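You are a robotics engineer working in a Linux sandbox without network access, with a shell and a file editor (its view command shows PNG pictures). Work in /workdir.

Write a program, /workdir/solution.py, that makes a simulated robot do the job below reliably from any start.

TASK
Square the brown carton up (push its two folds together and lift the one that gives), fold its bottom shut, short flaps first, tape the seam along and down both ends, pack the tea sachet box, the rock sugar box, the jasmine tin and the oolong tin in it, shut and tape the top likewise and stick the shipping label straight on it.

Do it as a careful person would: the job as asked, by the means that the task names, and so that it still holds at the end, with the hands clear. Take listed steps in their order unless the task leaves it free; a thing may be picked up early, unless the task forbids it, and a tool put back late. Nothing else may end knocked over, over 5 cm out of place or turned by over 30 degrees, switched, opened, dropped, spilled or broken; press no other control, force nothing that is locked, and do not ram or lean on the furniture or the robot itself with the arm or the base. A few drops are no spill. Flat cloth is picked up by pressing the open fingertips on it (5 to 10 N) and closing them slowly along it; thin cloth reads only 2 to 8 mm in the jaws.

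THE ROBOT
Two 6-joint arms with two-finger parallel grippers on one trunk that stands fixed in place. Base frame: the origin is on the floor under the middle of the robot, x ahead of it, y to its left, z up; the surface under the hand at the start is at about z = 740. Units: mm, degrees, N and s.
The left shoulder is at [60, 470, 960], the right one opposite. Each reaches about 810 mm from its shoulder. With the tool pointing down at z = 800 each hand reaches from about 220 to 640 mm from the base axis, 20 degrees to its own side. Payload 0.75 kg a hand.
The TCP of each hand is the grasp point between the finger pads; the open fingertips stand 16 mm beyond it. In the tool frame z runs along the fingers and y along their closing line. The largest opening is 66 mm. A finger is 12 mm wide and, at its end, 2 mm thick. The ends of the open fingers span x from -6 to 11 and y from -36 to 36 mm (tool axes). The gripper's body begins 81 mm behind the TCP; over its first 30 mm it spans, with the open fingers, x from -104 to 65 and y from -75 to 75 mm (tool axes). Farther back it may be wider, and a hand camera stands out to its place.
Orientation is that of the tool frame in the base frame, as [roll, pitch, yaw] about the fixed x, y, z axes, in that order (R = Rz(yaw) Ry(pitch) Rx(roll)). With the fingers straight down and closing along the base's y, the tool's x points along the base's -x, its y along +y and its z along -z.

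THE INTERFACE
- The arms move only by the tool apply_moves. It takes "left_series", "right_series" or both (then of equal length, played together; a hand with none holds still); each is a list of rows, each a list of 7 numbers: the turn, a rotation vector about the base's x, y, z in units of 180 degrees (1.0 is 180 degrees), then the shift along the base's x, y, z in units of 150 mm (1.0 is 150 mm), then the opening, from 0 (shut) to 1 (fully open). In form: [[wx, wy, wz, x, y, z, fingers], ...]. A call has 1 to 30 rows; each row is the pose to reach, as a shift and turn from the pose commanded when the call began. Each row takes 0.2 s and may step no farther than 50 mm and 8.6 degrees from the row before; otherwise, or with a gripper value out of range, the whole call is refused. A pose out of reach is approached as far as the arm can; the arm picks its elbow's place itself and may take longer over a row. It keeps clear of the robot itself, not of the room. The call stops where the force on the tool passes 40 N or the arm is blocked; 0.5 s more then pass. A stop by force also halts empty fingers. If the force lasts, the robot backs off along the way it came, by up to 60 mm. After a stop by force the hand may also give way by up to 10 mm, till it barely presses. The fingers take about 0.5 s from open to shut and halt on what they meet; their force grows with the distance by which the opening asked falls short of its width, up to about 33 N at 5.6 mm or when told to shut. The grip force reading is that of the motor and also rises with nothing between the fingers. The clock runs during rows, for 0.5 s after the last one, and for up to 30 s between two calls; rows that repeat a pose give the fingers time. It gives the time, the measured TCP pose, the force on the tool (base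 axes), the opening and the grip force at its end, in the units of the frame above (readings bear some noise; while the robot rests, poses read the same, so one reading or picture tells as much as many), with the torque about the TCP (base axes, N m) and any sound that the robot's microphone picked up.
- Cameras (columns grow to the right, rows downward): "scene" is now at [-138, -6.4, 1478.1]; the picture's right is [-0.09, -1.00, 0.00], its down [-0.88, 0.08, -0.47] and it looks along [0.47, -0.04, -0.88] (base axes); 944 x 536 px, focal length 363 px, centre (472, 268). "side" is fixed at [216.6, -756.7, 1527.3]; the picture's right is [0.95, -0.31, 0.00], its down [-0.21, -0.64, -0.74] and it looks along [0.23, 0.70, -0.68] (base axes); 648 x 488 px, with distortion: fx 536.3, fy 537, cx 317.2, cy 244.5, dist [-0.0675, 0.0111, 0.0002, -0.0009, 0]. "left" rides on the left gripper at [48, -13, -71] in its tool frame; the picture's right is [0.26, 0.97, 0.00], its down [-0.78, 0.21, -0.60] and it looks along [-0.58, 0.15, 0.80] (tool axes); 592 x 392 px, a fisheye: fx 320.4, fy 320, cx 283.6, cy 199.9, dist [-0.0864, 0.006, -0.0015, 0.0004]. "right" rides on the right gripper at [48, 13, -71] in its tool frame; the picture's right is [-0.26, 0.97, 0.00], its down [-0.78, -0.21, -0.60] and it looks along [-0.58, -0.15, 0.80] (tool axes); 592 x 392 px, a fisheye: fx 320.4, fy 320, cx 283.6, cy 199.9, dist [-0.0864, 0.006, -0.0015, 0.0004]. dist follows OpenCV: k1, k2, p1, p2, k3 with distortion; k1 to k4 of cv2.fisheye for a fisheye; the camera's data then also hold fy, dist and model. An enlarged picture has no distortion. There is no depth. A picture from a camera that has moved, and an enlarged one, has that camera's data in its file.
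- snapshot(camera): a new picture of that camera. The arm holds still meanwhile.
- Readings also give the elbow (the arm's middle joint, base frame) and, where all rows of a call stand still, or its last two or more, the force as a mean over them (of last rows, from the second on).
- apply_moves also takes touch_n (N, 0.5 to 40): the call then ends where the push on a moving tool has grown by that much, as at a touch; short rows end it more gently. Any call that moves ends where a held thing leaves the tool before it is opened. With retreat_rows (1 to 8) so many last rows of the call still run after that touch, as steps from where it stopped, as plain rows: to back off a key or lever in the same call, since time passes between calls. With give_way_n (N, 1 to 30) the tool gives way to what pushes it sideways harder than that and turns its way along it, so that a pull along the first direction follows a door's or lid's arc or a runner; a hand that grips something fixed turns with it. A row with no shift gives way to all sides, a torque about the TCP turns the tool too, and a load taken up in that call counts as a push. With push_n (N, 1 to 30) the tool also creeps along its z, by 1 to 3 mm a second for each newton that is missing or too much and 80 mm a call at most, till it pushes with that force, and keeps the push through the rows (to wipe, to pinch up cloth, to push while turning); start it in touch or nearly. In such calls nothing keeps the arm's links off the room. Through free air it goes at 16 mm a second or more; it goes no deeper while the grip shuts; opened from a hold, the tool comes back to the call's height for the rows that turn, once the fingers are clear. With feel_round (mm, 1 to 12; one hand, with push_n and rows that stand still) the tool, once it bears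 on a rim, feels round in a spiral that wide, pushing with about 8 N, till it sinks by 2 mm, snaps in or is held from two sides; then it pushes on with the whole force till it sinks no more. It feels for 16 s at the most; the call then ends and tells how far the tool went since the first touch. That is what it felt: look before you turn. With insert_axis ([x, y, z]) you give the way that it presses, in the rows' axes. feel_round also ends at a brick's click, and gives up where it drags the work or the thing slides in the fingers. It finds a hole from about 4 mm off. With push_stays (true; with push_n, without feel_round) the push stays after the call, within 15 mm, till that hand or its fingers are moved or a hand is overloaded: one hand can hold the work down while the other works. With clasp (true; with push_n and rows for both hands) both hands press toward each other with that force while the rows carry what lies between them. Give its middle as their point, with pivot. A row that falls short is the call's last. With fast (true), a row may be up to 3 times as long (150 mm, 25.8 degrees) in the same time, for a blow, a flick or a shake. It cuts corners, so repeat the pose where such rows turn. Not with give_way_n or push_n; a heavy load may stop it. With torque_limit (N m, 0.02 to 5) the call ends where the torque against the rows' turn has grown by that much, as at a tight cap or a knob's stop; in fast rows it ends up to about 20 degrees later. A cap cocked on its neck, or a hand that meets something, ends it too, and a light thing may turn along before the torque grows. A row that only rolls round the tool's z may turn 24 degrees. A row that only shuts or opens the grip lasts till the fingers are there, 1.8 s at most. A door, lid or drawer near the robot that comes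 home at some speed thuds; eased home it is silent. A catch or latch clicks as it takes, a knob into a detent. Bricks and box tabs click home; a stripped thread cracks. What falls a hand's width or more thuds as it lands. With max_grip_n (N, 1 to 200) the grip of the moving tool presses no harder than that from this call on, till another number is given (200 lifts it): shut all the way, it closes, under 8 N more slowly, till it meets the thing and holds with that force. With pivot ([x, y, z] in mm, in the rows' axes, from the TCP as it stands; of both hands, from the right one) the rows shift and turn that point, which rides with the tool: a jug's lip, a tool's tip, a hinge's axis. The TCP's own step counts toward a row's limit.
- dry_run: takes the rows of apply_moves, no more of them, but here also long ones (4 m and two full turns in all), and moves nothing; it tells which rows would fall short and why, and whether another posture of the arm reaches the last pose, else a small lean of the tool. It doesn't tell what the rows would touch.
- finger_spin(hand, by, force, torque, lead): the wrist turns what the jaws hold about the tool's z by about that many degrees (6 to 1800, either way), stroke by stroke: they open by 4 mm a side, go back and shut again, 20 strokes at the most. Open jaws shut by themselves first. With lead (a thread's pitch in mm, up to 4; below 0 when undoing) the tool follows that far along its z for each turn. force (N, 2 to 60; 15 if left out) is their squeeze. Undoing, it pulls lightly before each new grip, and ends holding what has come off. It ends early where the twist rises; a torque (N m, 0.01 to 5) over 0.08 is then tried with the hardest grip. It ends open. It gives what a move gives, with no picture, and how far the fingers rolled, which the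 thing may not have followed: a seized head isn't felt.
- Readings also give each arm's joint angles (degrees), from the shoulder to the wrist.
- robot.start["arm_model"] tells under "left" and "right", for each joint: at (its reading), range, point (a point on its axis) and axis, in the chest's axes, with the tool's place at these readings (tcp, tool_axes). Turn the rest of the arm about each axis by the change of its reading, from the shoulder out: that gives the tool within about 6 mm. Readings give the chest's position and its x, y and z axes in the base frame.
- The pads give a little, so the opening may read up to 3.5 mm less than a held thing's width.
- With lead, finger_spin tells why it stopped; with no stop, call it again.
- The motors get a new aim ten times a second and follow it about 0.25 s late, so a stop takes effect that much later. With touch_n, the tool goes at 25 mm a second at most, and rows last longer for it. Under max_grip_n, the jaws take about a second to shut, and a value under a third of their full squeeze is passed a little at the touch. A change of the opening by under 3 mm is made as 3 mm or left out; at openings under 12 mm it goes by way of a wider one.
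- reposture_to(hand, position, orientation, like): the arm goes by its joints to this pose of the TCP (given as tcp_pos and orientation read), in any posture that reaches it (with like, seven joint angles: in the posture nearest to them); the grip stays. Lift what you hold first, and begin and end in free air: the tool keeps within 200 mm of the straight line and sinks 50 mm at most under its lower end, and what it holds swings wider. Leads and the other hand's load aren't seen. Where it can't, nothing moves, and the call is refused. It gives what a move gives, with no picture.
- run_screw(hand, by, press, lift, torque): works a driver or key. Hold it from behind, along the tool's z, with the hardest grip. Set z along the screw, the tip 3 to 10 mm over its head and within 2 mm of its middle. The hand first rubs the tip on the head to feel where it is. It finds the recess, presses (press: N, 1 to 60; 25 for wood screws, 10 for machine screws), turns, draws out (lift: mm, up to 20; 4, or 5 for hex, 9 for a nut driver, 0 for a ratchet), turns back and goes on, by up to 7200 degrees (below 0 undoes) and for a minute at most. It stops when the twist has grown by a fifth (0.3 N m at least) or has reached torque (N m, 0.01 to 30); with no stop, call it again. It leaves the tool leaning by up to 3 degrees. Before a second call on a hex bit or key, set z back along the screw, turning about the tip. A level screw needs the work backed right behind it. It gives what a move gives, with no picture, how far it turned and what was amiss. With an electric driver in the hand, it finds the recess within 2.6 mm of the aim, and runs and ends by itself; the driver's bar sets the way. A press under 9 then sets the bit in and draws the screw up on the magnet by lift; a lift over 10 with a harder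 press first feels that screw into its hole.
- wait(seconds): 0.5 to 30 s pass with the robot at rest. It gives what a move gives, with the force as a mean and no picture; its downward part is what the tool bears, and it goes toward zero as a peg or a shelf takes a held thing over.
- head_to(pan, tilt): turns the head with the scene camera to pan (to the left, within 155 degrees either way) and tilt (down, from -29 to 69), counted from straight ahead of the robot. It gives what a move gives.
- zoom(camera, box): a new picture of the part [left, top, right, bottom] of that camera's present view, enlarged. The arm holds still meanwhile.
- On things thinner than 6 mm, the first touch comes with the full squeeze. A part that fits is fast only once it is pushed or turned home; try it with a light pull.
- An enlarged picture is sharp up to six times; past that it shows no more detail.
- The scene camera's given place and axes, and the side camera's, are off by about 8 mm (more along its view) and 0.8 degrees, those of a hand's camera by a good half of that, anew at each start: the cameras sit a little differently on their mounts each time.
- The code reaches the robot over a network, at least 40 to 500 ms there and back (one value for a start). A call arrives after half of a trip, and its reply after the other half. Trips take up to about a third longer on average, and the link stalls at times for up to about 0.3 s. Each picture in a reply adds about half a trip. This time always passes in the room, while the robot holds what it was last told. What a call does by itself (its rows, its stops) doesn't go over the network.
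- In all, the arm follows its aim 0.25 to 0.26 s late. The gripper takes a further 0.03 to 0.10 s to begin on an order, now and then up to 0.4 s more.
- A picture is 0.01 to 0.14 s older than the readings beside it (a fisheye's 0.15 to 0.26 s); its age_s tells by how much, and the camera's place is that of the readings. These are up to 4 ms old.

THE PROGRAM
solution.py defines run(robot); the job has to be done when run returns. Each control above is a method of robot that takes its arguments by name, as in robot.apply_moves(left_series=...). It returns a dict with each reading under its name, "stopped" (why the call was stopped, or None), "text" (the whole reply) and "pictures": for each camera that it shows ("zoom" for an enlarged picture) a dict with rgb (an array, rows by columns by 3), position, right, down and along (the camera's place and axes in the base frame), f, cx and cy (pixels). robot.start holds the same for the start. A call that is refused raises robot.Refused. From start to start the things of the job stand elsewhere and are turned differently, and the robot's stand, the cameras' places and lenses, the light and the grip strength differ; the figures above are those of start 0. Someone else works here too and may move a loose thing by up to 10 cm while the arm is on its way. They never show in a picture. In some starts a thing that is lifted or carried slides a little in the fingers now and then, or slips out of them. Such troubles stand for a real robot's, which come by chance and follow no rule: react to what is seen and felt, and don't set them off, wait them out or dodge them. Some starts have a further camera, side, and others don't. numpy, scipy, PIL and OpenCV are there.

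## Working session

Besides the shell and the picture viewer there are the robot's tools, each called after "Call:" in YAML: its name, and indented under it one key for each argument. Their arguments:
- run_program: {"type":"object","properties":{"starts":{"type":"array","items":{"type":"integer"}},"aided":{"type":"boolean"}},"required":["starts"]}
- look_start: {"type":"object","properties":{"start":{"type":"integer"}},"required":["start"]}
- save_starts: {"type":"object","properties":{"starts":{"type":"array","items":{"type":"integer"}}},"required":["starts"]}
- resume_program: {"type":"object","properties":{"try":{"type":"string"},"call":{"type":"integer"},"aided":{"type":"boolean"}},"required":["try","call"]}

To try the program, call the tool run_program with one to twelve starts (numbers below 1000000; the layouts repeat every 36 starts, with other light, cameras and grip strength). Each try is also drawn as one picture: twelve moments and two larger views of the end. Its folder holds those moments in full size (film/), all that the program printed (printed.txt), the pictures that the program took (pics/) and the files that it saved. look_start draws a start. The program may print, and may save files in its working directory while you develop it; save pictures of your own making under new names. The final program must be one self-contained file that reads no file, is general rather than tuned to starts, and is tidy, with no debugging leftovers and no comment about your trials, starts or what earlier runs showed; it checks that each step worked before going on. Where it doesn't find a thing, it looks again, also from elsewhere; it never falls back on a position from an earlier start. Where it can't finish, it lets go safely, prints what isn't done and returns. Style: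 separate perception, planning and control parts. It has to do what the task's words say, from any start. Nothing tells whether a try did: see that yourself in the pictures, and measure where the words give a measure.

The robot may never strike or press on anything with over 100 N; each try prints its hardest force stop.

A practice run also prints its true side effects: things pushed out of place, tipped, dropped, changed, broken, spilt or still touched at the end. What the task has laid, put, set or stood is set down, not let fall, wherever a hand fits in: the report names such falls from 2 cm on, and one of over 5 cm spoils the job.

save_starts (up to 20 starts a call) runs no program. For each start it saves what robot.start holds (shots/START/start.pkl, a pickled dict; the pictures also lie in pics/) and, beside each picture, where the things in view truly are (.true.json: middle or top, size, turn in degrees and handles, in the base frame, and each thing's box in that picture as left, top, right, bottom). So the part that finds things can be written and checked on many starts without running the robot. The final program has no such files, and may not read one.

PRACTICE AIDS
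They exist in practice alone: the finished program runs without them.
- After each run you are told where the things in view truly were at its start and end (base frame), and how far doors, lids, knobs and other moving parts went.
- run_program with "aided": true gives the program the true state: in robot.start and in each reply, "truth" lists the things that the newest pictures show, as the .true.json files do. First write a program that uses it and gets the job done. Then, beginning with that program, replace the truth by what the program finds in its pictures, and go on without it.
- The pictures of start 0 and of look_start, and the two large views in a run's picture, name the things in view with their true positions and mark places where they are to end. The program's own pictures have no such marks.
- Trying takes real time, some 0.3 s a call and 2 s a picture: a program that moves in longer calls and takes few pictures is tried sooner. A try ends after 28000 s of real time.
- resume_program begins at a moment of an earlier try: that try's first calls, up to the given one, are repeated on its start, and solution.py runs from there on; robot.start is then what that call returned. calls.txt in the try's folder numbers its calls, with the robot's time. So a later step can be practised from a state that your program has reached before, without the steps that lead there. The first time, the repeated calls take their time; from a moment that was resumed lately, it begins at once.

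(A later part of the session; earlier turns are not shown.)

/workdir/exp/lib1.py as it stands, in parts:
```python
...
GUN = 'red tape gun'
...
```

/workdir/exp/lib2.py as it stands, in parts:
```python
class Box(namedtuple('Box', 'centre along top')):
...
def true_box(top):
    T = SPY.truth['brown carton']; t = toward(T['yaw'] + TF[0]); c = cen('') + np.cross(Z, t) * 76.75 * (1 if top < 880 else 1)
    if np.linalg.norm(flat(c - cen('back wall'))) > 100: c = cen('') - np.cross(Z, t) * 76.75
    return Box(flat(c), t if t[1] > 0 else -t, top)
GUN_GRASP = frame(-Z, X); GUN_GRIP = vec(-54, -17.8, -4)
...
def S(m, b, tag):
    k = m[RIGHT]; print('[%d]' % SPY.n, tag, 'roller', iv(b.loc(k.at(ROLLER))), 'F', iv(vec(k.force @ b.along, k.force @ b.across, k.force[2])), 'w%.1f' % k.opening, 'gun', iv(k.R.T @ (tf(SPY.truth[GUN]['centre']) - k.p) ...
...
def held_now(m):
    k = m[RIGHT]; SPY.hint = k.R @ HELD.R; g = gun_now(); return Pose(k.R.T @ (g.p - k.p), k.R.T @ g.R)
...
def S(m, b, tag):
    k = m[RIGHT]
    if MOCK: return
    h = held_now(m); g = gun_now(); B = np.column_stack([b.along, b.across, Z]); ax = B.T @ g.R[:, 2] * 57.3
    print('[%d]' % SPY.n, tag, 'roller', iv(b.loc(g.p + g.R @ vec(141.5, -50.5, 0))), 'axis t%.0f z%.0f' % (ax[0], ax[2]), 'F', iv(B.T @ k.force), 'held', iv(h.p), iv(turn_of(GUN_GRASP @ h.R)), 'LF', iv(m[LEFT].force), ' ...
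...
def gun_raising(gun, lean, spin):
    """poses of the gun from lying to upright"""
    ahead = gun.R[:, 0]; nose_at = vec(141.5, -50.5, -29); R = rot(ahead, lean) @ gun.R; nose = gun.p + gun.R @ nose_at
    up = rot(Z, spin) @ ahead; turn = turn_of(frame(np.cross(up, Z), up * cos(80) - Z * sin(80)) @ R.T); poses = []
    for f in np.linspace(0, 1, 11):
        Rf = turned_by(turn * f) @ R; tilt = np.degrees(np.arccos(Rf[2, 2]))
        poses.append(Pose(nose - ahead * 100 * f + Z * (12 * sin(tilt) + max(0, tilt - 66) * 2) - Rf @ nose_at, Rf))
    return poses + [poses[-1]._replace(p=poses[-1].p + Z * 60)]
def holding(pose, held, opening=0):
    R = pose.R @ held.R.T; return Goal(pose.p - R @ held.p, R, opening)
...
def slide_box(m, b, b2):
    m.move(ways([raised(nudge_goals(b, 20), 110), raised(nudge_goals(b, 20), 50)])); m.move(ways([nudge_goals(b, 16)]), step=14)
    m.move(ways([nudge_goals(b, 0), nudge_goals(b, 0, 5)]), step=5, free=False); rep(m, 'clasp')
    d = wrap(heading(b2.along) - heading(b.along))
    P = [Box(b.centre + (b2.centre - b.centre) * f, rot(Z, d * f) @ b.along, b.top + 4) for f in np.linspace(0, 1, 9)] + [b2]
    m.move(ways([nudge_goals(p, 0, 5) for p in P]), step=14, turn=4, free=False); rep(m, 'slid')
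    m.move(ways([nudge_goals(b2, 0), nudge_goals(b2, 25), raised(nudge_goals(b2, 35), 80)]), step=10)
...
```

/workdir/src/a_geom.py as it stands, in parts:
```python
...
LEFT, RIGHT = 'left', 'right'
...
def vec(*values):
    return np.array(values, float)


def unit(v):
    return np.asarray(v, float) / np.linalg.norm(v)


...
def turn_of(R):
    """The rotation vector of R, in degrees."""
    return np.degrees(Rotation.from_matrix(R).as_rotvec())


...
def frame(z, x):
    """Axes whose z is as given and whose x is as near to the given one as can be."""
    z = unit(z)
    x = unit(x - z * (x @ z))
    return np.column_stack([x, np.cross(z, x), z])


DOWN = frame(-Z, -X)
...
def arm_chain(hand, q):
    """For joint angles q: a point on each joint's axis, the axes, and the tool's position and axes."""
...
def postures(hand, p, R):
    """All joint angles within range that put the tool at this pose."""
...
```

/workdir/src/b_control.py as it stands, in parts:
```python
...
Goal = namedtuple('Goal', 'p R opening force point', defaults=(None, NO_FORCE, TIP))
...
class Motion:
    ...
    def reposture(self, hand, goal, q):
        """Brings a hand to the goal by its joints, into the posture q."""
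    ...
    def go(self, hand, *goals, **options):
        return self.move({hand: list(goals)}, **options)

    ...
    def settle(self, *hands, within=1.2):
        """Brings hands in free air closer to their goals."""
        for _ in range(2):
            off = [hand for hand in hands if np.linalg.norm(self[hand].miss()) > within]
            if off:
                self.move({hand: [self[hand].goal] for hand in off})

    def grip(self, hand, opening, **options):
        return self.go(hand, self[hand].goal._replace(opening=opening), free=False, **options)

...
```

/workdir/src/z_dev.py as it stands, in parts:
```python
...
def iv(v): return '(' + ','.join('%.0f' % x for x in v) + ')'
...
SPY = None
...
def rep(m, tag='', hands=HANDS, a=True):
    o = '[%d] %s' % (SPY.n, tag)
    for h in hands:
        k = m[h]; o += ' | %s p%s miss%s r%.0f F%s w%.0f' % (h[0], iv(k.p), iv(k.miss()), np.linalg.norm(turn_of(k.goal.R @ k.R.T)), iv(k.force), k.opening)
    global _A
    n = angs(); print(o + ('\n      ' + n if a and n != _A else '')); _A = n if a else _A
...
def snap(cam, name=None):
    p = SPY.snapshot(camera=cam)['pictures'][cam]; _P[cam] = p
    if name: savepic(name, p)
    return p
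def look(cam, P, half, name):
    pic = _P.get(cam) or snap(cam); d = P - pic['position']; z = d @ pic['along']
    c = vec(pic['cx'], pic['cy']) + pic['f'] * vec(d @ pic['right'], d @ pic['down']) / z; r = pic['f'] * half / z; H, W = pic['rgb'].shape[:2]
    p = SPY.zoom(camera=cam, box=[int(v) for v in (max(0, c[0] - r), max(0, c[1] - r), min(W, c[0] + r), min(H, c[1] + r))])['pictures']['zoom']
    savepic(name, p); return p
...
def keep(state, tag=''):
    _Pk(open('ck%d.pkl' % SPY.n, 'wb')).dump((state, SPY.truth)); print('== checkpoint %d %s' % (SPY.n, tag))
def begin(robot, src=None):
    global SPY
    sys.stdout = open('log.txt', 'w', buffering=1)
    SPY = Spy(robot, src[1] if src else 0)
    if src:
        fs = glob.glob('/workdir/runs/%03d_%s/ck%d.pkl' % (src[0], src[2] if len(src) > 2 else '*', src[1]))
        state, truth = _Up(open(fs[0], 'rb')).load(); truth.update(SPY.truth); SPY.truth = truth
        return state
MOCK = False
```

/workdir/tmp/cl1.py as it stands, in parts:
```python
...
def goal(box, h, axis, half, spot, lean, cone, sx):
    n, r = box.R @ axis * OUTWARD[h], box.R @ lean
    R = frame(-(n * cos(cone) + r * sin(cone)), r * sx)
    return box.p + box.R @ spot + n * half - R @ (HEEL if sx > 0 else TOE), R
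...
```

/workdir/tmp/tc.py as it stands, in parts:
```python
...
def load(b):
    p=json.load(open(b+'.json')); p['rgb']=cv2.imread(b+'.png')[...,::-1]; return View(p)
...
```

```bash
cd /workdir; cat exp/lib2.py; for f in h7 f1 f3 f5 f7 h1 h2 h6 g1; do echo "#### $f"; cat exp/$f.py; done; cat mock.py
```

```text
class Box(namedtuple('Box', 'centre along top')):
    @property
    def across(self):
        return np.cross(self.along, Z)
    def at(self, along, across=0, up=0):
        return at_height(self.centre, self.top + up) + self.along * along + self.across * across
    def loc(self, p): d = p - self.at(0); return vec(d @ self.along, d @ self.across, d[2])
def true_box(top):
    T = SPY.truth['brown carton']; t = toward(T['yaw'] + TF[0]); c = cen('') + np.cross(Z, t) * 76.75 * (1 if top < 880 else 1)
    if np.linalg.norm(flat(c - cen('back wall'))) > 100: c = cen('') - np.cross(Z, t) * 76.75
    return Box(flat(c), t if t[1] > 0 else -t, top)
GUN_GRASP = frame(-Z, X); GUN_GRIP = vec(-54, -17.8, -4)
def on_gun(*p): return GUN_GRASP.T @ (vec(*p) - GUN_GRIP)
ROLLER = on_gun(141.5, -50.5, 0); NOSE = on_gun(141.5, -50.5, -29)
def gun_axes(t, g):
    return frame(np.cross(Z, t), -(t * cos(g) + Z * sin(g))) @ GUN_GRASP
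def gun_lifting(gun, lean, spin):
    ahead = gun.R[:, 0]; p = gun.p + gun.R @ GUN_GRIP; R = rot(ahead, lean) @ gun.R @ GUN_GRASP
    nose = p + gun.R @ GUN_GRASP @ NOSE; turn = turn_of(gun_axes(rot(Z, spin) @ -ahead, 80) @ R.T)
    goals = [Goal(p, R, 0)]
    for f in np.linspace(0.1, 1, 10):
        Rf = turned_by(turn * f) @ R; tilt = np.degrees(np.arccos(-Rf[2, 2]))
        goals.append(Goal(nose - ahead * 100 * f + Z * (12 * sin(tilt) + max(0, tilt - 66) * 2) - Rf @ NOSE, Rf, 0))
    return goals + [goals[-1]._replace(p=goals[-1].p + Z * 60)]
def true_gun():
    T = SPY.truth[GUN]; return Pose(tf(T['centre']), rot(Z, T['yaw'] + TF[0]))
def roller_goal(b, s, z, g, F=NO_FORCE):
    R = gun_axes(b.along, g); return Goal(b.at(s, 0, z) - R @ ROLLER, R, 0, F, ROLLER)
def astride_goal(b, z, o, F, lean=15):
    R = frame(-(Z * cos(lean) + b.along * sin(lean)), b.along)
    return Goal(b.at(75, 0, z) - R @ TIP, R, o, -Z * F)
def long_goals(b, th, r=58, tilt=38, off=0):
    return {h: side_goal(b.at(0, OUTWARD[h] * (77 - r * sin(th) + off * cos(th)), -2 + r * cos(th) + off * sin(th)), -b.across * OUTWARD[h], b.along, tilt) for h in HANDS}
def S(m, b, tag):
    k = m[RIGHT]; print('[%d]' % SPY.n, tag, 'roller', iv(b.loc(k.at(ROLLER))), 'F', iv(vec(k.force @ b.along, k.force @ b.across, k.force[2])), 'w%.1f' % k.opening, 'gun', iv(k.R.T @ (tf(SPY.truth[GUN]['centre']) - k.p)) if GUN in SPY.fresh else '', 'y%.0f t%.0f' % (SPY.truth[GUN]['yaw'], SPY.truth[GUN]['tilt']), 'tool h%.0f e%.0f' % (heading(k.R[:, 2]), np.degrees(np.arcsin(k.R[2, 2]))), 'LF', iv(m[LEFT].force), angs()[-24:] if 'all' in str(tag) else '')
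def roll(m, b, s, z, g, F=NO_FORCE, step=6, tag=''):
    m.go(RIGHT, roller_goal(b, s, z, g, F), step=step, turn=4, free=False); m[RIGHT].learn_across(unit(F) if F.any() else NO_FORCE); S(m, b, '%d %d %d %s' % (s, z, g, tag))
def gun_now():
    """true pose of the gun, robot frame"""
    T = SPY.truth[GUN]; c = tf(T['centre']); d = unit(tf(T['handles'][0]) - c); R0 = SPY.hint
    def res(v):
        R = turned_by(v) @ R0; x = R[:, 0]
        return np.r_[(R @ unit(vec(-93.5, -17.8, 0)) - d) * 57 / 0.5, (np.degrees(np.arccos(R[2, 2])) - T['tilt']) / 0.35, wrap(heading(x) - T['yaw'] - TF[0]) * np.hypot(x[0], x[1]) / 0.35, v / 8]
    return Pose(c, turned_by(optimize.least_squares(res, np.zeros(3)).x) @ R0)
HELD = Pose(on_gun(0, 0, 0), GUN_GRASP.T)
def held_now(m):
    k = m[RIGHT]; SPY.hint = k.R @ HELD.R; g = gun_now(); return Pose(k.R.T @ (g.p - k.p), k.R.T @ g.R)
def roller_goal(b, s, z, g, F=NO_FORCE):
    R = frame(np.cross(Z, b.along), -(b.along * cos(g) + Z * sin(g))) @ HELD.R.T; pt = HELD.p + HELD.R @ vec(141.5, -50.5, 0)
    return Goal(b.at(s, 0, z) - R @ pt, R, 0, F, pt)
def S(m, b, tag):
    k = m[RIGHT]
    if MOCK: return
    h = held_now(m); g = gun_now(); B = np.column_stack([b.along, b.across, Z]); ax = B.T @ g.R[:, 2] * 57.3
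    print('[%d]' % SPY.n, tag, 'roller', iv(b.loc(g.p + g.R @ vec(141.5, -50.5, 0))), 'axis t%.0f z%.0f' % (ax[0], ax[2]), 'F', iv(B.T @ k.force), 'held', iv(h.p), iv(turn_of(GUN_GRASP @ h.R)), 'LF', iv(m[LEFT].force), '' if GUN in SPY.fresh else 'STALE', angs()[-24:] if 'all' in str(tag) else '')
CAM = {LEFT: (vec(48, -13, -71), vec(-.58, .15, .8), vec(.26, .97, 0)), RIGHT: (vec(48, 13, -71), vec(-.58, -.15, .8), vec(-.26, .97, 0))}
def cam_goal(h, eye, target, roll=0, opening=66):
    a = unit(target - eye); R = frame(a, rot(a, roll) @ np.cross(a, Z)) @ frame(CAM[h][1], CAM[h][2]).T
    return Goal(eye - R @ CAM[h][0], R, opening)
def gun_raising(gun, lean, spin):
    """poses of the gun from lying to upright"""
    ahead = gun.R[:, 0]; nose_at = vec(141.5, -50.5, -29); R = rot(ahead, lean) @ gun.R; nose = gun.p + gun.R @ nose_at
    up = rot(Z, spin) @ ahead; turn = turn_of(frame(np.cross(up, Z), up * cos(80) - Z * sin(80)) @ R.T); poses = []
    for f in np.linspace(0, 1, 11):
        Rf = turned_by(turn * f) @ R; tilt = np.degrees(np.arccos(Rf[2, 2]))
        poses.append(Pose(nose - ahead * 100 * f + Z * (12 * sin(tilt) + max(0, tilt - 66) * 2) - Rf @ nose_at, Rf))
    return poses + [poses[-1]._replace(p=poses[-1].p + Z * 60)]
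def holding(pose, held, opening=0):
    R = pose.R @ held.R.T; return Goal(pose.p - R @ held.p, R, opening)
def nudge_goals(b, gap=0, force=0, depth=25, tilt=22):
    gs = {}
    for h in HANDS:
        o = b.along * OUTWARD[h]; R = frame(-Z * cos(tilt) - o * sin(tilt), o)
        gs[h] = Goal(b.at(0, 0, -depth) + o * (113.5 + gap) - R @ TOE, R, 60, -o * force, TOE)
    return gs
def slide_box(m, b, b2):
    m.move(ways([raised(nudge_goals(b, 20), 110), raised(nudge_goals(b, 20), 50)])); m.move(ways([nudge_goals(b, 16)]), step=14)
    m.move(ways([nudge_goals(b, 0), nudge_goals(b, 0, 5)]), step=5, free=False); rep(m, 'clasp')
    d = wrap(heading(b2.along) - heading(b.along))
    P = [Box(b.centre + (b2.centre - b.centre) * f, rot(Z, d * f) @ b.along, b.top + 4) for f in np.linspace(0, 1, 9)] + [b2]
    m.move(ways([nudge_goals(p, 0, 5) for p in P]), step=14, turn=4, free=False); rep(m, 'slid')
    m.move(ways([nudge_goals(b2, 0), nudge_goals(b2, 25), raised(nudge_goals(b2, 35), 80)]), step=10)
def flip_goals(b, a, gap=0, force=0, lift=0):
    gs = {}
    for h in HANDS:
        o = b.along * OUTWARD[h]; R = frame(-o, rot(b.along, a) @ Z)
        gs[h] = Goal(at_height(b.centre, 830 + lift) + o * (113.5 + gap) - R @ TIP, R, 60, -o * force, TIP)
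    return gs
#### h7
def run(robot):
    global HELD
    m, gun, b, HELD = begin(robot, (68, 221)); snap('scene')
    if not MOCK: HELD = held_now(m)
    m.go(LEFT, Goal(vec(330, 300, 1050), DOWN, 66))
    P = [holding(p, HELD) for p in gun_raising(gun, 10, -45)][::-1]
    m.go(RIGHT, P[0]._replace(p=at_height(P[0].p, 1120)), P[0]); m.settle(RIGHT); S(m, b, 'over')
    m.go(RIGHT, *P[1:], step=15, free=False); snap('scene'); S(m, b, 'down'); print(SPY.truth[GUN])
    g = m[RIGHT].goal._replace(opening=50); m.go(RIGHT, g._replace(opening=30), g, g, g._replace(p=g.p + Z * 220), step=20)
    snap('scene'); print(SPY.truth[GUN])
    home = Goal(vec(330, -300, 1050), DOWN, 66); m.reposture(RIGHT, home, [q for q in postures(RIGHT, home.p, home.R) if q[4] > 0][0]); m.grip(RIGHT, 66)
    eye = vec(-138, -6, 1478); P0 = vec(330, 120, 1020); v = unit(P0 - eye)
    for name, R in (('a0', frame(np.cross(X + Z * 0, v) * 1, v)), ('a1', None)):
        z = unit(np.cross(v, Z)); z = z if z[1] < 0 else -z
        R = frame(z, -v) if name == 'a0' else frame(z, unit(np.cross(v, z)) * np.sign(np.cross(v, z)[2]))
        m.go(LEFT, Goal(P0, R, 66)); SPY.wait(seconds=0.5); snap('scene'); look('scene', P0 - z * 80, 130, name); pickle.dump((m[LEFT].told, m[LEFT].p, m[LEFT].R), open(name + '.pkl', 'wb'))
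    m.go(LEFT, Goal(vec(330, 300, 1050), DOWN, 66)); snap('scene'); keep(m)
    b = true_box(919); b2 = Box(vec(340, -30, 0), Y, 919)
    slide_box(m, b, b2); snap('scene', 'a2'); rep(m, 'turned'); keep(m)
#### f1
def press_goal(hand, tip, u, tilt, point=TOE, force=NO_FORCE):
    s = OUTWARD[hand]
    R = rot(np.cross(u, Z), -s * tilt) @ frame(-Z, s * u)
    return Goal(tip - R @ point, R, 6.6, force, point)
def W(): return 180 - SPY.truth['brown carton back wall']['now']
def folds():
    c = vec(*SPY.truth['brown carton back wall']['pivot']); d = vec(*SPY.truth['brown carton left wall']['pivot']); u = unit(flat(d - c))
    return at_height(c + u * 370, TABLE), at_height(c, TABLE), u
def run(robot):
    begin(robot); m = Motion(SPY)
    SPY.head_to(pan=0, tilt=52); snap('scene')
    a, c, u = folds(); ends = {LEFT: a, RIGHT: c}
    m.move({h: [press_goal(h, ends[h] + u * OUTWARD[h] * 14 + Z * 40, u, 18)] for h in HANDS})
    m.move({h: [m.shifted(h, -Z * 25)] for h in HANDS}); rep(m, 'low')
    zt = {}
    for h in HANDS:
        m.feel(h, -Z, 25); zt[h] = m[h].at(TOE)[2]; rep(m, 'touch', [h], 0)
    print(zt)
    def dz(): return '%.1f %.1f' % tuple(m[h].at(TOE)[2] - zt[h] for h in HANDS)
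    for hr in (6.5, 7.5, 5.5, 6.5):
        a, c, u = folds(); tip = {LEFT: at_height(a + u * 10, zt[LEFT]), RIGHT: at_height(c - u * 10, zt[RIGHT] + hr)}
        down = {LEFT: -Z * 4, RIGHT: NO_FORCE}
        m.move({h: [press_goal(h, tip[h] + Z * 12, u, 18)] for h in HANDS}); print('up', dz())
        m.move({h: [press_goal(h, tip[h], u, 18, force=down[h])] for h in HANDS}, step=4, free=False); print('level', dz())
        for k in range(4):
            m.move({h: [m.shifted(h, -u * OUTWARD[h] * 4)] for h in HANDS}, free=False); print(' meet', dz(), '%.1f' % ((m[LEFT].at(TOE) - m[RIGHT].at(TOE)) @ u))
        tip = {h: tip[h] + u * (u @ (m[h].at(TOE) - tip[h])) for h in HANDS}
        for F in (10, 20, 28):
            m.move({h: [press_goal(h, tip[h], u, 18, force=-u * OUTWARD[h] * F + down[h])] for h in HANDS}, free=False); rep(m, '%d %s' % (F, dz()), a=0)
        B = tip[RIGHT] + u * 150
        def arc(th): return B + 150 * (-u * cos(th) + Z * sin(th))
        m.go(RIGHT, press_goal(RIGHT, arc(16), u, 18, force=u * 26), step=6, free=False); rep(m, 'lift', a=0); print(W(), (m[LEFT].at(TOE) - m[RIGHT].at(TOE)) @ u)
        if W() > 6: break
        m.move({RIGHT: [press_goal(RIGHT, arc(2), u, 18, force=u * 10)], LEFT: [m[LEFT].goal._replace(force=-u * 10)]}, step=8, free=False)
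        m.move({h: [press_goal(h, tip[h] + u * OUTWARD[h] * 12 + Z * 3, u, 18)] for h in HANDS})
    else: return
    keep(m)
    H0 = m[LEFT].at(HEEL) + Z * 2
    for th, shift, tl, F in ((24, 0, 18, 20), (32, 10, 18, 13), (45, 30, 22, 10), (58, 50, 34, 9), (70, 55, 42, 7), (80, 55, 42, 6)):
        d = unit(u * 370 - (arc(th) - tip[RIGHT]))
        m.move({LEFT: [press_goal(LEFT, H0 - u * (shift + 12 * (cos(18) - cos(tl))), u, tl, HEEL, -u * F * (d @ u) - Z)],
                RIGHT: [press_goal(RIGHT, arc(th) - u * shift, u, 18, force=d * F)]}, step=8, free=False); rep(m, '%d W%d' % (th, W()), a=0)
    m.go(RIGHT, press_goal(RIGHT, arc(90) - u * 55, u, 18, force=-Z * 11 + u * 2), step=8, free=False); rep(m, 90)
    m.go(LEFT, m.shifted(LEFT, u * 50 + Z * 5, force=NO_FORCE), step=6); m.shift(LEFT, Z * 150 + u * 20); rep(m, 'left off')
    if W() < 60: return
    for th in (105, 120, 135, 147):
        n = unit(B - arc(th))
        m.go(RIGHT, press_goal(RIGHT, arc(th) - u * 55, u, 18, force=n * 7 - Z * 4), step=8, free=False); rep(m, '%d W%d' % (th, W()), [RIGHT], 0)
    for th in (130, 115, 100, 85):
        m.go(RIGHT, press_goal(RIGHT, arc(th) - u * 55 + Z * (147 - th) * 0.15, u, 18), step=8, free=False); rep(m, '%d W%d' % (th, W()), [RIGHT], 0)
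    m.shift(RIGHT, Z * 60); snap('scene', 's1'); rep(m, 'end'); keep(m)
#### f3
def run(robot):
    m = begin(robot, (38, 77)); snap('scene')
    m.go(LEFT, m.shifted(LEFT, Z * 80), Goal(vec(300, 250, 1020), DOWN, 50))
    R = rot(X, 25) @ DOWN; R = frame(R[:, 2], -Y)
    m.go(RIGHT, Goal(vec(376, -290, 985), R, 60), Goal(vec(376, -275, 790), R, 60)); m.go(RIGHT, Goal(vec(376, -275, 770), R, 60), Goal(vec(376, -165, 770), R, 60), step=12)
    m.go(RIGHT, Goal(vec(376, -200, 790), R, 60), Goal(vec(376, -220, 1000), R, 60)); snap('scene'); rep(m, 'shoved')
    box = tube()
    end = bottom_up(vec(290, 0, 0), 90)
    a = Pose(vec(377, -30, 830), box.R)
    pinch_carry(m, box, [[Pose(box.p + Z * 12, box.R), a], rolled(a, end, 78, 126), [Pose(end.p - Z * 1, end.R)]], a=44, yp=20, d=22)
    snap('side', 'a0'); m.move({h: [m.shifted(h, Y * OUTWARD[h] * 120)] for h in HANDS}); park(m); snap('scene', 'a1'); rep(m, 'parked'); show(); keep(m)
#### f5
def run(robot):
    m = begin(robot, (45, 97)); snap('scene')
    c, t, n = standing(); H = 913
    def G(i, z, F=NO_FORCE): return short_goals(c, t, n, H, i, z, F)
    m.move(ways([G(-45, 110), G(-35, 55)])); rep(m, 'pre')
    m.move(ways([G(0, 55), G(25, 50), G(42, 30), G(42, 5)]), step=8, free=False); rep(m, 'shut')
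    for i, z in ((40, -15), (36, -30), (34, -42), (30, -52)):
        m.move(ways([G(i, z)]), step=8, free=False); rep(m, '%d %d' % (i, z))
    snap('side', 'a0')
    m.move(ways([G(38, -10), G(40, 40)]), step=12); rep(m, 'up', ())
    SPY.wait(seconds=5); rep(m, 'wait', ())
    for T in (3, 10, 20):
        m.move(ways([G(42, 5), G(36, -30), G(30, -52)]), step=8, free=False); SPY.wait(seconds=T); rep(m, 'held %d' % T)
        m.move(ways([G(38, -10), G(40, 40)]), step=12); rep(m, 'up', ())
        SPY.wait(seconds=10); rep(m, 'wait', ())
    keep(m)
#### f7
def run(robot):
    m = begin(robot, (49, 132)); snap('scene')
    c, t, n = standing(); H = 913
    def G(i, z, F=NO_FORCE): return short_goals(c, t, n, H, i, z, F, out=8)
    m.move(ways([G(10, 150), G(34, 40)])); rep(m, 'pre')
    for k in range(2):
        m.move(ways([G(36, 0), G(32, -25), G(24, -36), G(14, -38)]), step=8, free=False); rep(m, 'deep')
        m.move(ways([G(36, -20), G(40, 20)]), step=12); rep(m, 'up', ())
    m.move(ways([G(30, 130)])); snap('scene')
    c, t, n = standing(); H = 917
    def G(th, r=58, tilt=38, off=0): return {h: side_goal(c + n * OUTWARD[h] * (77 - r * sin(th) + off * cos(th)) + Z * (H + r * cos(th) + off * sin(th)), -n * OUTWARD[h], t, tilt) for h in HANDS}
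    m.move({h: [m.shifted(h, n * OUTWARD[h] * 90)] for h in HANDS})
    m.move(ways([raised(G(0, off=40), 50), G(0, off=25)])); rep(m, 'pre')
    for th in (15, 30, 45, 60, 75, 90, 100):
        m.move(ways([G(th, off=4)]), step=8, free=False); rep(m, '%d' % th)
        if np.linalg.norm(m[LEFT].miss() - m[RIGHT].miss()) > 40: return
    snap('side', 'a1'); keep(m)
#### h1
def run(robot):
    m = begin(robot, (50, 150)); inject(m); snap('scene')
    b = Box(vec(349, 0, 0), toward(144), 919); gun = true_gun(); print(gun)
    m.move(ways([long_goals(b, 75, off=4), long_goals(b, 60, off=4), long_goals(b, 45, off=8), long_goals(b, 45, off=40)]), step=10)
    m.go(RIGHT, m.shifted(RIGHT, Z * 60 - Y * 130), Goal(vec(330, -300, 1050), DOWN, 50)); m.shift(LEFT, b.across * 60 + Z * 60); snap('scene'); rep(m, 'off')
    b = true_box(919)
    m.go(LEFT, astride_goal(b, 110, 66, 0), astride_goal(b, 75, 66, 0)); m.settle(LEFT); m.go(LEFT, astride_goal(b, 62, 66, 0))
    for a in ((45, 66, 0), (32, 64, 5), (15, 56, 12), (0, 52, 12)): m.go(LEFT, astride_goal(b, *a), step=8, free=False)
    rep(m, 'astride', [LEFT])
    lift = gun_lifting(gun, 10, -45); over = lift[0]._replace(p=lift[0].p + Z * 220, opening=50)
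    q, room = m.posture_for(RIGHT, [over] + lift + [roller_goal(b, -150, -55, 140)]); print(q, room)
    m.reposture(RIGHT, over, q); rep(m, 'repostured', [RIGHT]); print(m[RIGHT].q, SPY.last.get('text', '')[:300] if not MOCK else '')
    m.go(RIGHT, over._replace(p=over.p - Z * 30)); rep(m, 'lower', [RIGHT])
    g0 = lift[0]._replace(opening=50)
    m.go(RIGHT, g0._replace(p=g0.p - g0.R[:, 2] * 50)); m.settle(RIGHT); snap('right', 'a0'); m.go(RIGHT, g0, step=10); m.settle(RIGHT)
    m.go(RIGHT, g0._replace(opening=25), lift[0], lift[0], free=False); snap('scene'); S(m, b, 'shut')
    m.go(RIGHT, *lift[1:], step=15, free=False); snap('scene', 'a1'); snap('right', 'a2'); S(m, b, 'up'); print(m[RIGHT].q, SPY.truth[GUN])
    b = true_box(919)
    m.go(RIGHT, roller_goal(b, -170, 30, 110), roller_goal(b, -155, -50, 140)); m.settle(RIGHT); snap('scene', 'a3'); S(m, b, 'pre'); print(m[RIGHT].q); keep((m, gun))
#### h2
def run(robot):
    global HELD
    m, gun = begin(robot, (59, 179)); snap('scene')
    b = true_box(919); t, n = b.along, b.across
    if not MOCK: HELD = held_now(m)
    roll(m, b, -135, -60, 140); roll(m, b, -127, -60, 140); roll(m, b, -125.5, -60, 140, t * 4)
    for z in (-50, -40, -20, -3): roll(m, b, -125.5, z, 140, t * 4)
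    roll(m, b, -125, 10, 130); roll(m, b, -120, 19, 110); roll(m, b, -106, 18, 90)
    if not MOCK: HELD = held_now(m)
    roll(m, b, -106, 12, 90, -Z * 7)
    for s in (-90, -65, -40): roll(m, b, s, 12, 90, -Z * 8, 8)
    m.go(LEFT, m.shifted(LEFT, Z * 45, force=NO_FORCE), step=10)
    def hold(z, F=0): return side_goal(b.at(-10, 55, z), -n, t, 38, 6, -Z * F)
    m.go(LEFT, m.shifted(LEFT, n * 110 + Z * 10)); m.go(LEFT, hold(40)); m.go(LEFT, hold(2), hold(0, 12), step=8, free=False); rep(m, 'left holds', [LEFT])
    for s in (-15, 15, 50, 80, 105): roll(m, b, s, 12, 70 if s < 100 else 65, -Z * 8, 8)
    snap('scene', 'a0'); keep((m, gun, b, HELD))
    roll(m, b, 114, 17, 55); roll(m, b, 130, 14, 42); roll(m, b, 131, 0, 32); roll(m, b, 125.5, -8, 30, -t * 3)
    for z in (-30, -55, -78): roll(m, b, 125.5, z, 30, -t * 3, tag='all')
    snap('scene', 'a1'); keep((m, gun, b, HELD))
    for g in (40, 48, 54, 60): roll(m, b, 125.5, -78, g, -t * 3, tag='all')
    snap('scene', 'a2'); keep((m, gun, b, HELD))
#### h6
def run(robot):
    global HELD
    m, gun, b, HELD = begin(robot, (64, 204)); snap('scene'); t, n = b.along, b.across
    if not MOCK: HELD = held_now(m)
    m[RIGHT].trim = m[RIGHT].trim[0] + t * -8, m[RIGHT].trim[1]
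    def go(s, z, g, F=NO_FORCE):
        m.go(RIGHT, roller_goal(b, s, z, g, F), step=6, turn=3, free=False); S(m, b, (s, z, g)); return 'snap' in SPY.last.get('text', '')
    roll(m, b, 116, 14, 50); roll(m, b, 128, 10, 35); roll(m, b, 129, 0, 15); roll(m, b, 125.5, -3, 10, -t * 6)
    for z in (-20, -40, -55): go(125.5, z, 10, -t * 6)
    look('scene', b.at(125, 0, 0), 70, 'a0')
    for g in (35, 50, 56, 62):
        if go(125.5, -55, g, -t * 5): break
    go(150, -45, 45); m.go(RIGHT, roller_goal(b, 170, 60, 60)); m.go(RIGHT, roller_goal(b, 100, 80, 70)._replace(p=roller_goal(b, 100, 80, 70).p - n * 170)); S(m, b, 'away')
    m.go(LEFT, m.shifted(LEFT, Z * 80, force=NO_FORCE), step=10)
    snap('scene'); look('scene', b.at(113, 0, -30), 90, 'a1'); keep((m, gun, b, HELD))
    for e, r in [(e, r) for e in ((-180, 80, 90), (-165, 80, 110), (-150, 80, 120)) for r in range(0, 360, 20)]:
        g = cam_goal(LEFT, b.at(*e), b.at(-113, 0, -30), r)
        if m.reaches({LEFT: [g]}) and g.p[2] > 950: m.go(LEFT, g); SPY.wait(seconds=0.5); snap('left', 'a2'); print(e, r, g.p); break
#### g1
CAM = {LEFT: (vec(48, -13, -71), vec(-.58, .15, .8), vec(.26, .97, 0)), RIGHT: (vec(48, 13, -71), vec(-.58, -.15, .8), vec(-.26, .97, 0))}
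def run(robot):
    begin(robot); m = Motion(SPY); rng = np.random.default_rng(5)
    SPY.head_to(pan=0, tilt=52); m.move({h: [Goal(vec(300, 380 * OUTWARD[h], 1050), DOWN, 66)] for h in HANDS}); p = snap('scene', 'scene'); look('scene', vec(620, 0, 830), 300, 'zoom'); data = []
    for k in range(26):
        gs = {}
        for h in HANDS:
            for _ in range(999):
                p = vec(rng.uniform(260, 450), rng.uniform(130, 400) * OUTWARD[h], rng.uniform(900, 1120))
                a = unit(unit(vec(600, 0, 800) - p) + rng.normal(0, .16, 3)); r = rot(a, rng.uniform(-75, 75)) @ np.cross(Z, a)
                R = frame(a, r) @ frame(CAM[h][1], CAM[h][2]).T; g = Goal(p, R, 66)
                pts = p + (R @ np.array([[x, y, z] for x in (-104, 65) for y in (-75, 75) for z in (-81, -200)]).T).T
                if pts[:, 2].min() > 890 and (pts[:, 1] * OUTWARD[h]).min() > 30 and m.reaches({h: [g]}) and abs(m[h].plan(m.cut({h: [g]}, 28, 5.5)[h])[-1][1][4]) > 15: gs[h] = [g]; break
        m.move(gs); SPY.wait(seconds=0.5)
        for h in HANDS:
            snap(h, '%s%02d' % (h, k)); data.append((h, k, m[h].q, m[h].p, m[h].R, m[h].play))
    pickle.dump((data, SPY.truth), open('data.pkl', 'wb'))
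"""kinematic dry run of solution.py: python3 mock.py [start]  (catches planning errors / crashes)"""
import sys, os, glob, pickle, runpy, re, numpy as np
from scipy.spatial.transform import Rotation
os.chdir('/workdir/tmp'); os.makedirs('mock', exist_ok=True); os.chdir('mock')
src = open('/workdir/solution.py').read().replace("sys.stdout = open('log.txt', 'w', buffering=1)", "pass")
G = {'__name__': '<run_path>'}; exec(compile(src, 'solution.py', 'exec'), G)
st = pickle.load(open('/workdir/shots/%s/start.pkl' % (sys.argv[1] if len(sys.argv) > 1 else 31), 'rb'))
class Refused(Exception): pass
class Robot:
    Refused = Refused; start = st
    def __init__(s): s.cur = None; s.calls = 0; s.rows = 0
    def init(s):
        if s.cur is None:
            fr = sys._getframe()
            while fr and not ('self' in fr.f_locals and type(fr.f_locals['self']).__name__ == 'Motion'): fr = fr.f_back
            if fr: s.m = fr.f_locals['self']; s.cur = True
    def reply(s):
        r = {k: v for k, v in st.items() if k not in ('truth',)}; r['stopped'] = None; r['text'] = ''
        r['pictures'] = {c: st['pictures']['scene'] for c in ('scene', 'side', 'left', 'right', 'zoom')}
        for k in list(r):
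            if k.startswith(('left_', 'right_')): del r[k]
        return r
    def __getattr__(s, name):
        def f(**kw):
            s.calls += 1
            for h in ('left', 'right'):
                if h + '_series' in kw: assert len(kw[h + '_series']) <= 30
            s.rows += max([len(v) for k, v in kw.items() if k.endswith('_series')] or [0])
            return s.reply()
        return f
M = G['Motion']; mv = M.move
def move(self, ways, *a, **k):
    r = mv(self, ways, *a, **{**k, 'free': False})
    for h in ways:
        A = self[h]; A.p, A.R, A.q, A.opening = A.goal.p, A.goal.R, A.plan_q, A.goal.opening
    return r
M.move = move
G['rep'] = lambda m, tag='', *a, **k: print('  mock', tag, *[(h[0], np.round(m[h].q)) for h in ('left', 'right')]) if '-v' in sys.argv else None
G['savepic'] = lambda *a: None; G['look'] = lambda *a: None
G['MOCK'] = True; r = Robot(); G['run'](r); print('mock ok: calls', r.calls, 'rows', r.rows)
```

```bash
cd /workdir; ls runs/068_start31 runs/068_start31/film; cat runs/068_start31/log.txt | tail -30; cat bld.sh last.sh mont.py; python3 - <<'E'
import json
t=json.load(open('/workdir/shots/31/pics/000_scene.true.json')) if False else None
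import glob
print(glob.glob('/workdir/shots/31/pics/*'))
E
```

```text
runs/068_start31:
a0.json
a0.png
a1.json
a1.png
a2.json
a2.png
calls.txt
ck221.pkl
film
film.png
log.txt
pics
printed.txt
solution.py

runs/068_start31/film:
00_389s.png
01_389s.png
02_389s.png
03_389s.png
04_389s.png
05_389s.png
06_410s.png
07_410s.png
08_419s.png
09_419s.png
10_428s.png
11_428s.png
[206] 116 14 50  roller (115,3,12) axis t-0 z1 F (-3,-3,-4) held (60,-18,3) (-0,5,-1) LF (0,0,24)  
[207] 128 10 35  roller (128,-2,6) axis t-1 z2 F (-3,-5,-4) held (60,-17,4) (-1,5,-1) LF (2,1,23)  
[208] 129 0 15  roller (130,-0,-7) axis t-1 z2 F (-4,-3,-3) held (59,-17,4) (-1,5,-1) LF (1,1,22)  
   !! [209] heard: rip
[209] 125 -3 10  roller (124,-6,-10) axis t2 z1 F (1,-3,-2) held (60,-17,4) (-0,4,-1) LF (2,-1,21)  
[210] (125.5, -20, 10) roller (125,-5,-26) axis t2 z1 F (5,0,-2) held (60,-16,3) (-0,4,-2) LF (1,1,22)  
[211] (125.5, -40, 10) roller (125,-5,-45) axis t2 z1 F (3,-0,-3) held (59,-16,3) (-0,4,-2) LF (1,1,22)  
   !! [212] heard: rip
[212] (125.5, -55, 10) roller (125,-5,-62) axis t2 z1 F (1,-3,-2) held (59,-16,3) (-0,4,-2) LF (2,0,21)  
[214] (125.5, -55, 35) roller (126,-5,-64) axis t2 z2 F (8,5,-6) held (60,-16,2) (1,4,-2) LF (0,-0,22)  
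   !! [215] heard: snap
[215] (125.5, -55, 50) roller (128,-3,-61) axis t1 z2 F (6,5,-6) held (60,-16,2) (0,4,-3) LF (1,1,21)  
[216] (150, -45, 45) roller (159,-4,-47) axis t1 z2 F (-3,-3,-4) held (60,-16,3) (-0,4,-2) LF (0,1,22)  
[218] away roller (113,-173,82) axis t2 z1 F (2,3,-3) held (60,-14,2) (1,5,-3) LF (0,2,21)  
== checkpoint 221 
(-150, 80, 120) 260 [480.2 -52.4 964.4]
#!/bin/bash
# usage: bld.sh [exp/file.py] -> solution.py from src/[a-y]_*.py (+ dev harness + experiment)
if [ -n "$1" ]; then cat src/[a-y]_*.py src/z_dev.py "$@" > solution.py; else cat src/[a-y]_*.py > solution.py; fi; python3 -m py_compile solution.py
ls -dt /workdir/runs/* | head -1
import sys, cv2, numpy as np, glob, os
# mont.py cols width files...  -> tmp/m.png
cols=int(sys.argv[1]); W=int(sys.argv[2]); fs=sys.argv[3:]
ims=[]
for f in fs:
    crop=None
    if ':' in f: f,c=f.split(':'); crop=[int(v) for v in c.split(',')]
    im=cv2.imread(f)
    if crop: im=im[crop[1]:crop[3],crop[0]:crop[2]]
    im=cv2.resize(im,(W,int(im.shape[0]*W/im.shape[1])),interpolation=cv2.INTER_AREA if W<im.shape[1] else cv2.INTER_CUBIC)
    cv2.putText(im,os.path.basename(f)[:-4],(4,16),0,0.55,(0,255,255),1); ims.append(im)
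rows=[]
for i in range(0,len(ims),cols):
    r=ims[i:i+cols]; H=max(x.shape[0] for x in r)
    r=[np.pad(x,((0,H-x.shape[0]),(0,0),(0,0))) for x in r]; r+= [np.zeros_like(r[0])]*(cols-len(r)); rows.append(np.hstack(r))
cv2.imwrite('/workdir/tmp/m.png',np.vstack(rows))
['/workdir/shots/31/pics/000_scene.png', '/workdir/shots/31/pics/000_left.json', '/workdir/shots/31/pics/000_left.png', '/workdir/shots/31/pics/000_side.true.json', '/workdir/shots/31/pics/000_scene.json', '/workdir/shots/31/pics/000_scene.true.json', '/workdir/shots/31/pics/000_right.true.json', '/workdir/shots/31/pics/000_right.png', '/workdir/shots/31/pics/000_left.true.json', '/workdir/shots/31/pics/000_side.json', '/workdir/shots/31/pics/000_right.json', '/workdir/shots/31/pics/000_side.png']
```

View /workdir/start0/pics/000_side.png

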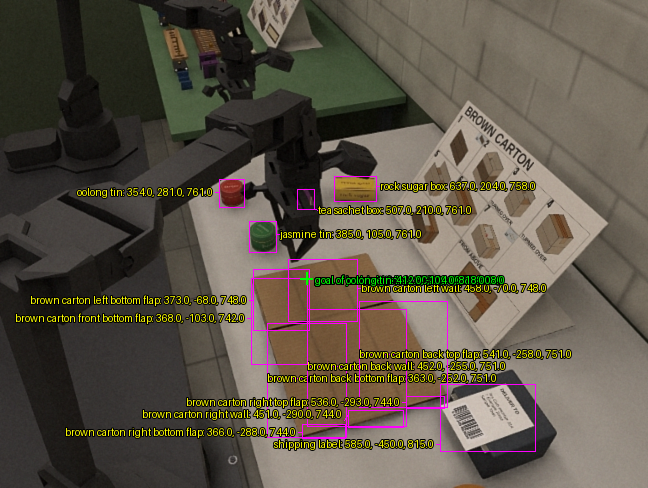

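```bash
cd /workdir; cat > exp/h7.py <<'E'
def jmove(m, h, goal):
    """joint-space move in the present branch"""
    q = min(postures(h, goal.p, goal.R), key=lambda q: np.abs(q - m[h].plan_q).max())
    n = int(np.abs(q - m[h].plan_q) @ vec(.35, .35, .3, .15, .2, .18)) + 1
    gs = [Goal(*arm_chain(h, s)[2:], goal.opening, point=goal.point) for s in np.linspace(m[h].plan_q, q, n + 1)[1:]]
    if MOCK: print(m[h].plan_q, q); [print(iv(g.p), iv(g.p + g.R @ (HELD.p + HELD.R @ vec(141.5, -50.5, 0)))) for g in gs[::3]]
    return m.go(h, *gs, step=40, turn=7.5)
def run(robot):
    global HELD
    m, gun, b, HELD = begin(robot, (68, 221)); snap('scene')
    if not MOCK: HELD = held_now(m)
    m.go(LEFT, Goal(vec(330, 300, 1050), DOWN, 66))
    P = [holding(p, HELD) for p in gun_raising(gun, 10, -45)][::-1]
    jmove(m, RIGHT, P[0]); m.settle(RIGHT); S(m, b, 'over')
    m.go(RIGHT, *P[1:], step=15, free=False); snap('scene'); S(m, b, 'down'); print(SPY.truth[GUN])
    g = m[RIGHT].goal._replace(opening=50); m.go(RIGHT, g._replace(opening=30), g, g, g._replace(p=g.p + Z * 220), step=20)
    snap('scene'); print(SPY.truth[GUN])
    home = Goal(vec(330, -300, 1050), DOWN, 66); m.reposture(RIGHT, home, [q for q in postures(RIGHT, home.p, home.R) if q[4] > 0][0]); m.grip(RIGHT, 66)
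    eye = vec(-138, -6, 1478); P0 = vec(330, 120, 1020); v = unit(P0 - eye)
    for name, R in (('a0', frame(np.cross(X + Z * 0, v) * 1, v)), ('a1', None)):
        z = unit(np.cross(v, Z)); z = z if z[1] < 0 else -z
        R = frame(z, -v) if name == 'a0' else frame(z, unit(np.cross(v, z)) * np.sign(np.cross(v, z)[2]))
        m.go(LEFT, Goal(P0, R, 66)); SPY.wait(seconds=0.5); snap('scene'); look('scene', P0 - z * 80, 130, name); pickle.dump((m[LEFT].told, m[LEFT].p, m[LEFT].R), open(name + '.pkl', 'wb'))
    m.go(LEFT, Goal(vec(330, 300, 1050), DOWN, 66)); snap('scene'); keep(m)
    b = true_box(919); b2 = Box(vec(340, -30, 0), Y, 919)
    slide_box(m, b, b2); snap('scene', 'a2'); rep(m, 'turned'); keep(m)
E
./bld.sh exp/lib1.py exp/lib2.py exp/h7.py && OMP_NUM_THREADS=1 python3 mock.py 31 -v 2>&1 | tail -30
```

```text
(432,-246,1062) (414,-308,869)
(440,-266,1059) (419,-324,865)
(446,-286,1056) (424,-340,861)
(450,-306,1054) (428,-355,858)
(454,-327,1053) (431,-371,856)
(456,-348,1053) (434,-386,854)
(457,-369,1053) (436,-401,853)
(457,-390,1054) (438,-417,853)
(455,-411,1055) (439,-432,853)
(452,-432,1058) (440,-447,855)
(447,-453,1060) (441,-462,857)
(442,-473,1064) (441,-477,860)
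Traceback (most recent call last):
  File "/workdir/mock.py", line 40, in <module>
    G['MOCK'] = True; r = Robot(); G['run'](r); print('mock ok: calls', r.calls, 'rows', r.rows)
                                   ~~~~~~~~^^^
  File "solution.py", line 836, in run
    m.go(RIGHT, *P[1:], step=15, free=False); snap('scene'); S(m, b, 'down'); print(SPY.truth[GUN])
    ~~~~^^^^^^^^^^^^^^^^^^^^^^^^^^^^^^^^^^^^
  File "solution.py", line 379, in go
    return self.move({hand: list(goals)}, **options)
           ~~~~~~~~~^^^^^^^^^^^^^^^^^^^^^^^^^^^^^^^^
  File "/workdir/mock.py", line 33, in move
    r = mv(self, ways, *a, **{**k, 'free': False})
  File "solution.py", line 300, in move
    plans = {hand: self[hand].plan(goals) for hand, goals in self.cut(ways, step, turn).items()}
                   ~~~~~~~~~~~~~~~^^^^^^^
  File "solution.py", line 246, in plan
    raise Unreachable(f'the {self.hand} arm cannot reach {np.round(goal.p)}')
<run_path>.Unreachable: the right arm cannot reach [ 434. -394.  947.]
```

```bash
cd /workdir; cat > tmp/x.py <<'E'
def run(robot):
    global HELD
    m, gun, b, HELD = begin(robot, (68, 221))
    print(m[RIGHT].plan_q, HELD.p, turn_of(GUN_GRASP @ HELD.R), gun)
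    for lean in (10,):
      for p in gun_raising(gun, lean, -45)[::-1]:
        g = holding(p, HELD); print(iv(g.p), postures(RIGHT, g.p, g.R))
E
./bld.sh exp/lib1.py exp/lib2.py tmp/x.py && OMP_NUM_THREADS=1 python3 mock.py 31 -v 2>&1 | tail -30; head -12 runs/059_start31/log.txt
```

```text
[  99.9  -19.3  117.2   90.3  -47.5 -104.1] [ 59.4 -18.4   3.6] [-0.5  6.1  0.3] Pose(p=array([ 433. , -403.7,  769. ]), R=array([[ 1. ,  0.2,  0. ],
       [-0.2,  1. ,  0. ],
       [ 0. ,  0. ,  1. ]]))
(442,-473,1064) [array([ -27.4,  -10.6,  137.9,  103.9,   63.1, -138.8]), array([-27.4, -10.6, 137.9, -76.1, -63.1,  41.2])]
(442,-473,1004) [array([ -27.4,   -0.5,  142.4,  110.4,   67.5, -154.2]), array([-27.4,  -0.5, 142.4, -69.6, -67.5,  25.8])]
(443,-444,993) [array([ -23.5,    0.8,  139.6,  103.8,   65.8, -160. ]), array([-23.5,   0.8, 139.6, -76.2, -65.8,  20. ])]
(441,-417,974) [array([ -19.5,    2.5,  137.4,   97.3,   63.4, -166.4]), array([-19.5,   2.5, 137.4, -82.7, -63.4,  13.6])]
(434,-394,947) [array([-15.5,   4.7, 136. , -88.8, -60.2,   6.7])]
(425,-376,916) [array([-11.5,   7.1, 135.1, -94.8, -55.9,  -0.1])]
(413,-365,895) [array([  -7.7,    7.5,  134.1, -102.7,  -51.2,   -3.2])]
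(401,-361,871) [array([  -4.3,    8.3,  133.6, -111. ,  -46.1,   -6. ])]
(390,-364,845) [array([ -1.2,   9.6, 133.6,  60.2,  40.5, 171.6]), array([  -1.2,    9.6,  133.6, -119.8,  -40.5,   -8.4])]
(380,-375,820) [array([  1.4,  11.3, 134. ,  50.5,  34.5, 170. ]), array([   1.4,   11.3,  134. , -129.5,  -34.5,  -10. ])]
(373,-392,795) [array([  3.3,  13.4, 134.7,  39. ,  28.1, 170.2]), array([   3.3,   13.4,  134.7, -141. ,  -28.1,   -9.8])]
(370,-416,773) [array([   4.5,   16. ,  135.5, -156.2,  -21.6,   -6. ])]
mock ok: calls 0 rows 0
Pose(p=array([ 433. , -403.7,  769. ]), R=array([[ 1. ,  0.2,  0. ],
       [-0.2,  1. ,  0. ],
       [ 0. ,  0. ,  1. ]]))
[155] off | l p(426,108,1059) miss(1,1,0) r0 F(-6,4,-2) w6 | r p(332,-301,1052) miss(-2,1,-2) r0 F(-3,-1,-2) w50
      BBF:48 BTF:-1 BW:92 FBF:47 LBF:94 LTF:0 LW:88 RBF:88 (307,-73,866) y-36 t90
[163] astride | l p(280,42,936) miss(3,1,-2) r0 F(-3,1,29) w53
      BBF:90 BTF:-2 BW:92 FBF:90 FTF:7 LBF:94 LTF:0 LW:88 RBF:92 (305,-75,866) y-36 t90
[   4.5   -7.   113.1 -169.8  -71.6   11.7] 3.1944839768290194
[164] repostured | r p(376,-410,988) miss(1,-2,-3) r1 F(-3,0,-1) w50
      BBF:90 BTF:-2 BW:92 FBF:90 FTF:7 LBF:94 LTF:0 LW:88 RBF:92 (306,-75,866) y-36 t90
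[   4.7   -7.7  113.3 -169.7  -71.3   11.5] time_s: 325.5
left_tcp_pos: [276.2, 27.5, 939.6]
```

```bash
cd /workdir; sed -i 's/key=lambda q: np.abs(q - m\[h\].plan_q).max())/key=lambda q: q[4] * m[h].plan_q[4] < 0)/' exp/h7.py; ./bld.sh exp/lib1.py exp/lib2.py exp/h7.py && OMP_NUM_THREADS=1 python3 mock.py 31 -v 2>&1 | tail -50
```

```text
(309,-129,1249) (392,-116,1063)
(324,-140,1253) (414,-125,1071)
(337,-151,1256) (434,-134,1078)
(350,-162,1259) (453,-144,1085)
(361,-172,1261) (471,-155,1090)
(372,-183,1263) (487,-166,1095)
(382,-194,1263) (501,-177,1099)
(392,-205,1263) (515,-188,1101)
(400,-215,1262) (527,-200,1103)
(408,-226,1259) (537,-211,1102)
(416,-237,1256) (547,-223,1100)
(423,-248,1252) (555,-235,1097)
(430,-258,1247) (561,-247,1092)
(436,-270,1241) (567,-260,1085)
(442,-281,1234) (571,-273,1077)
(448,-292,1226) (574,-286,1067)
(452,-304,1218) (575,-300,1055)
(457,-317,1208) (575,-314,1042)
(460,-329,1198) (573,-328,1028)
(463,-343,1187) (569,-343,1013)
(465,-356,1175) (563,-358,996)
(466,-370,1162) (555,-374,979)
(466,-384,1149) (545,-389,962)
(465,-399,1136) (533,-405,944)
(463,-413,1122) (519,-421,926)
(460,-428,1108) (503,-436,909)
(455,-443,1093) (484,-450,892)
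(449,-458,1078) (464,-464,875)
(442,-473,1064) (441,-477,860)
{'name': 'red tape gun', 'centre': [165.0, -90.0, 1151.0], 'size': [307.0, 125.0, 58.0], 'yaw': -41.0, 'tilt': 89, 'foot_top_z': [985.0, 1316.0], 'handles': [[131.0, -62.0, 1234.0]]}
{'name': 'red tape gun', 'centre': [165.0, -90.0, 1151.0], 'size': [307.0, 125.0, 58.0], 'yaw': -41.0, 'tilt': 89, 'foot_top_z': [985.0, 1316.0], 'handles': [[131.0, -62.0, 1234.0]]}
== checkpoint 244 
Traceback (most recent call last):
  File "/workdir/mock.py", line 40, in <module>
    G['MOCK'] = True; r = Robot(); G['run'](r); print('mock ok: calls', r.calls, 'rows', r.rows)
                                   ~~~~~~~~^^^
  File "solution.py", line 847, in run
    slide_box(m, b, b2); snap('scene', 'a2'); rep(m, 'turned'); keep(m)
    ~~~~~~~~~^^^^^^^^^^
  File "solution.py", line 810, in slide_box
    m.move(ways([raised(nudge_goals(b, 20), 110), raised(nudge_goals(b, 20), 50)])); m.move(ways([nudge_goals(b, 16)]), step=14)
    ~~~~~~^^^^^^^^^^^^^^^^^^^^^^^^^^^^^^^^^^^^^^^^^^^^^^^^^^^^^^^^^^^^^^^^^^^^^^^^^
  File "/workdir/mock.py", line 33, in move
    r = mv(self, ways, *a, **{**k, 'free': False})
  File "solution.py", line 300, in move
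    plans = {hand: self[hand].plan(goals) for hand, goals in self.cut(ways, step, turn).items()}
                   ~~~~~~~~~~~~~~~^^^^^^^
  File "solution.py", line 246, in plan
    raise Unreachable(f'the {self.hand} arm cannot reach {np.round(goal.p)}')
<run_path>.Unreachable: the right arm cannot reach [ 457. -100. 1019.]
```

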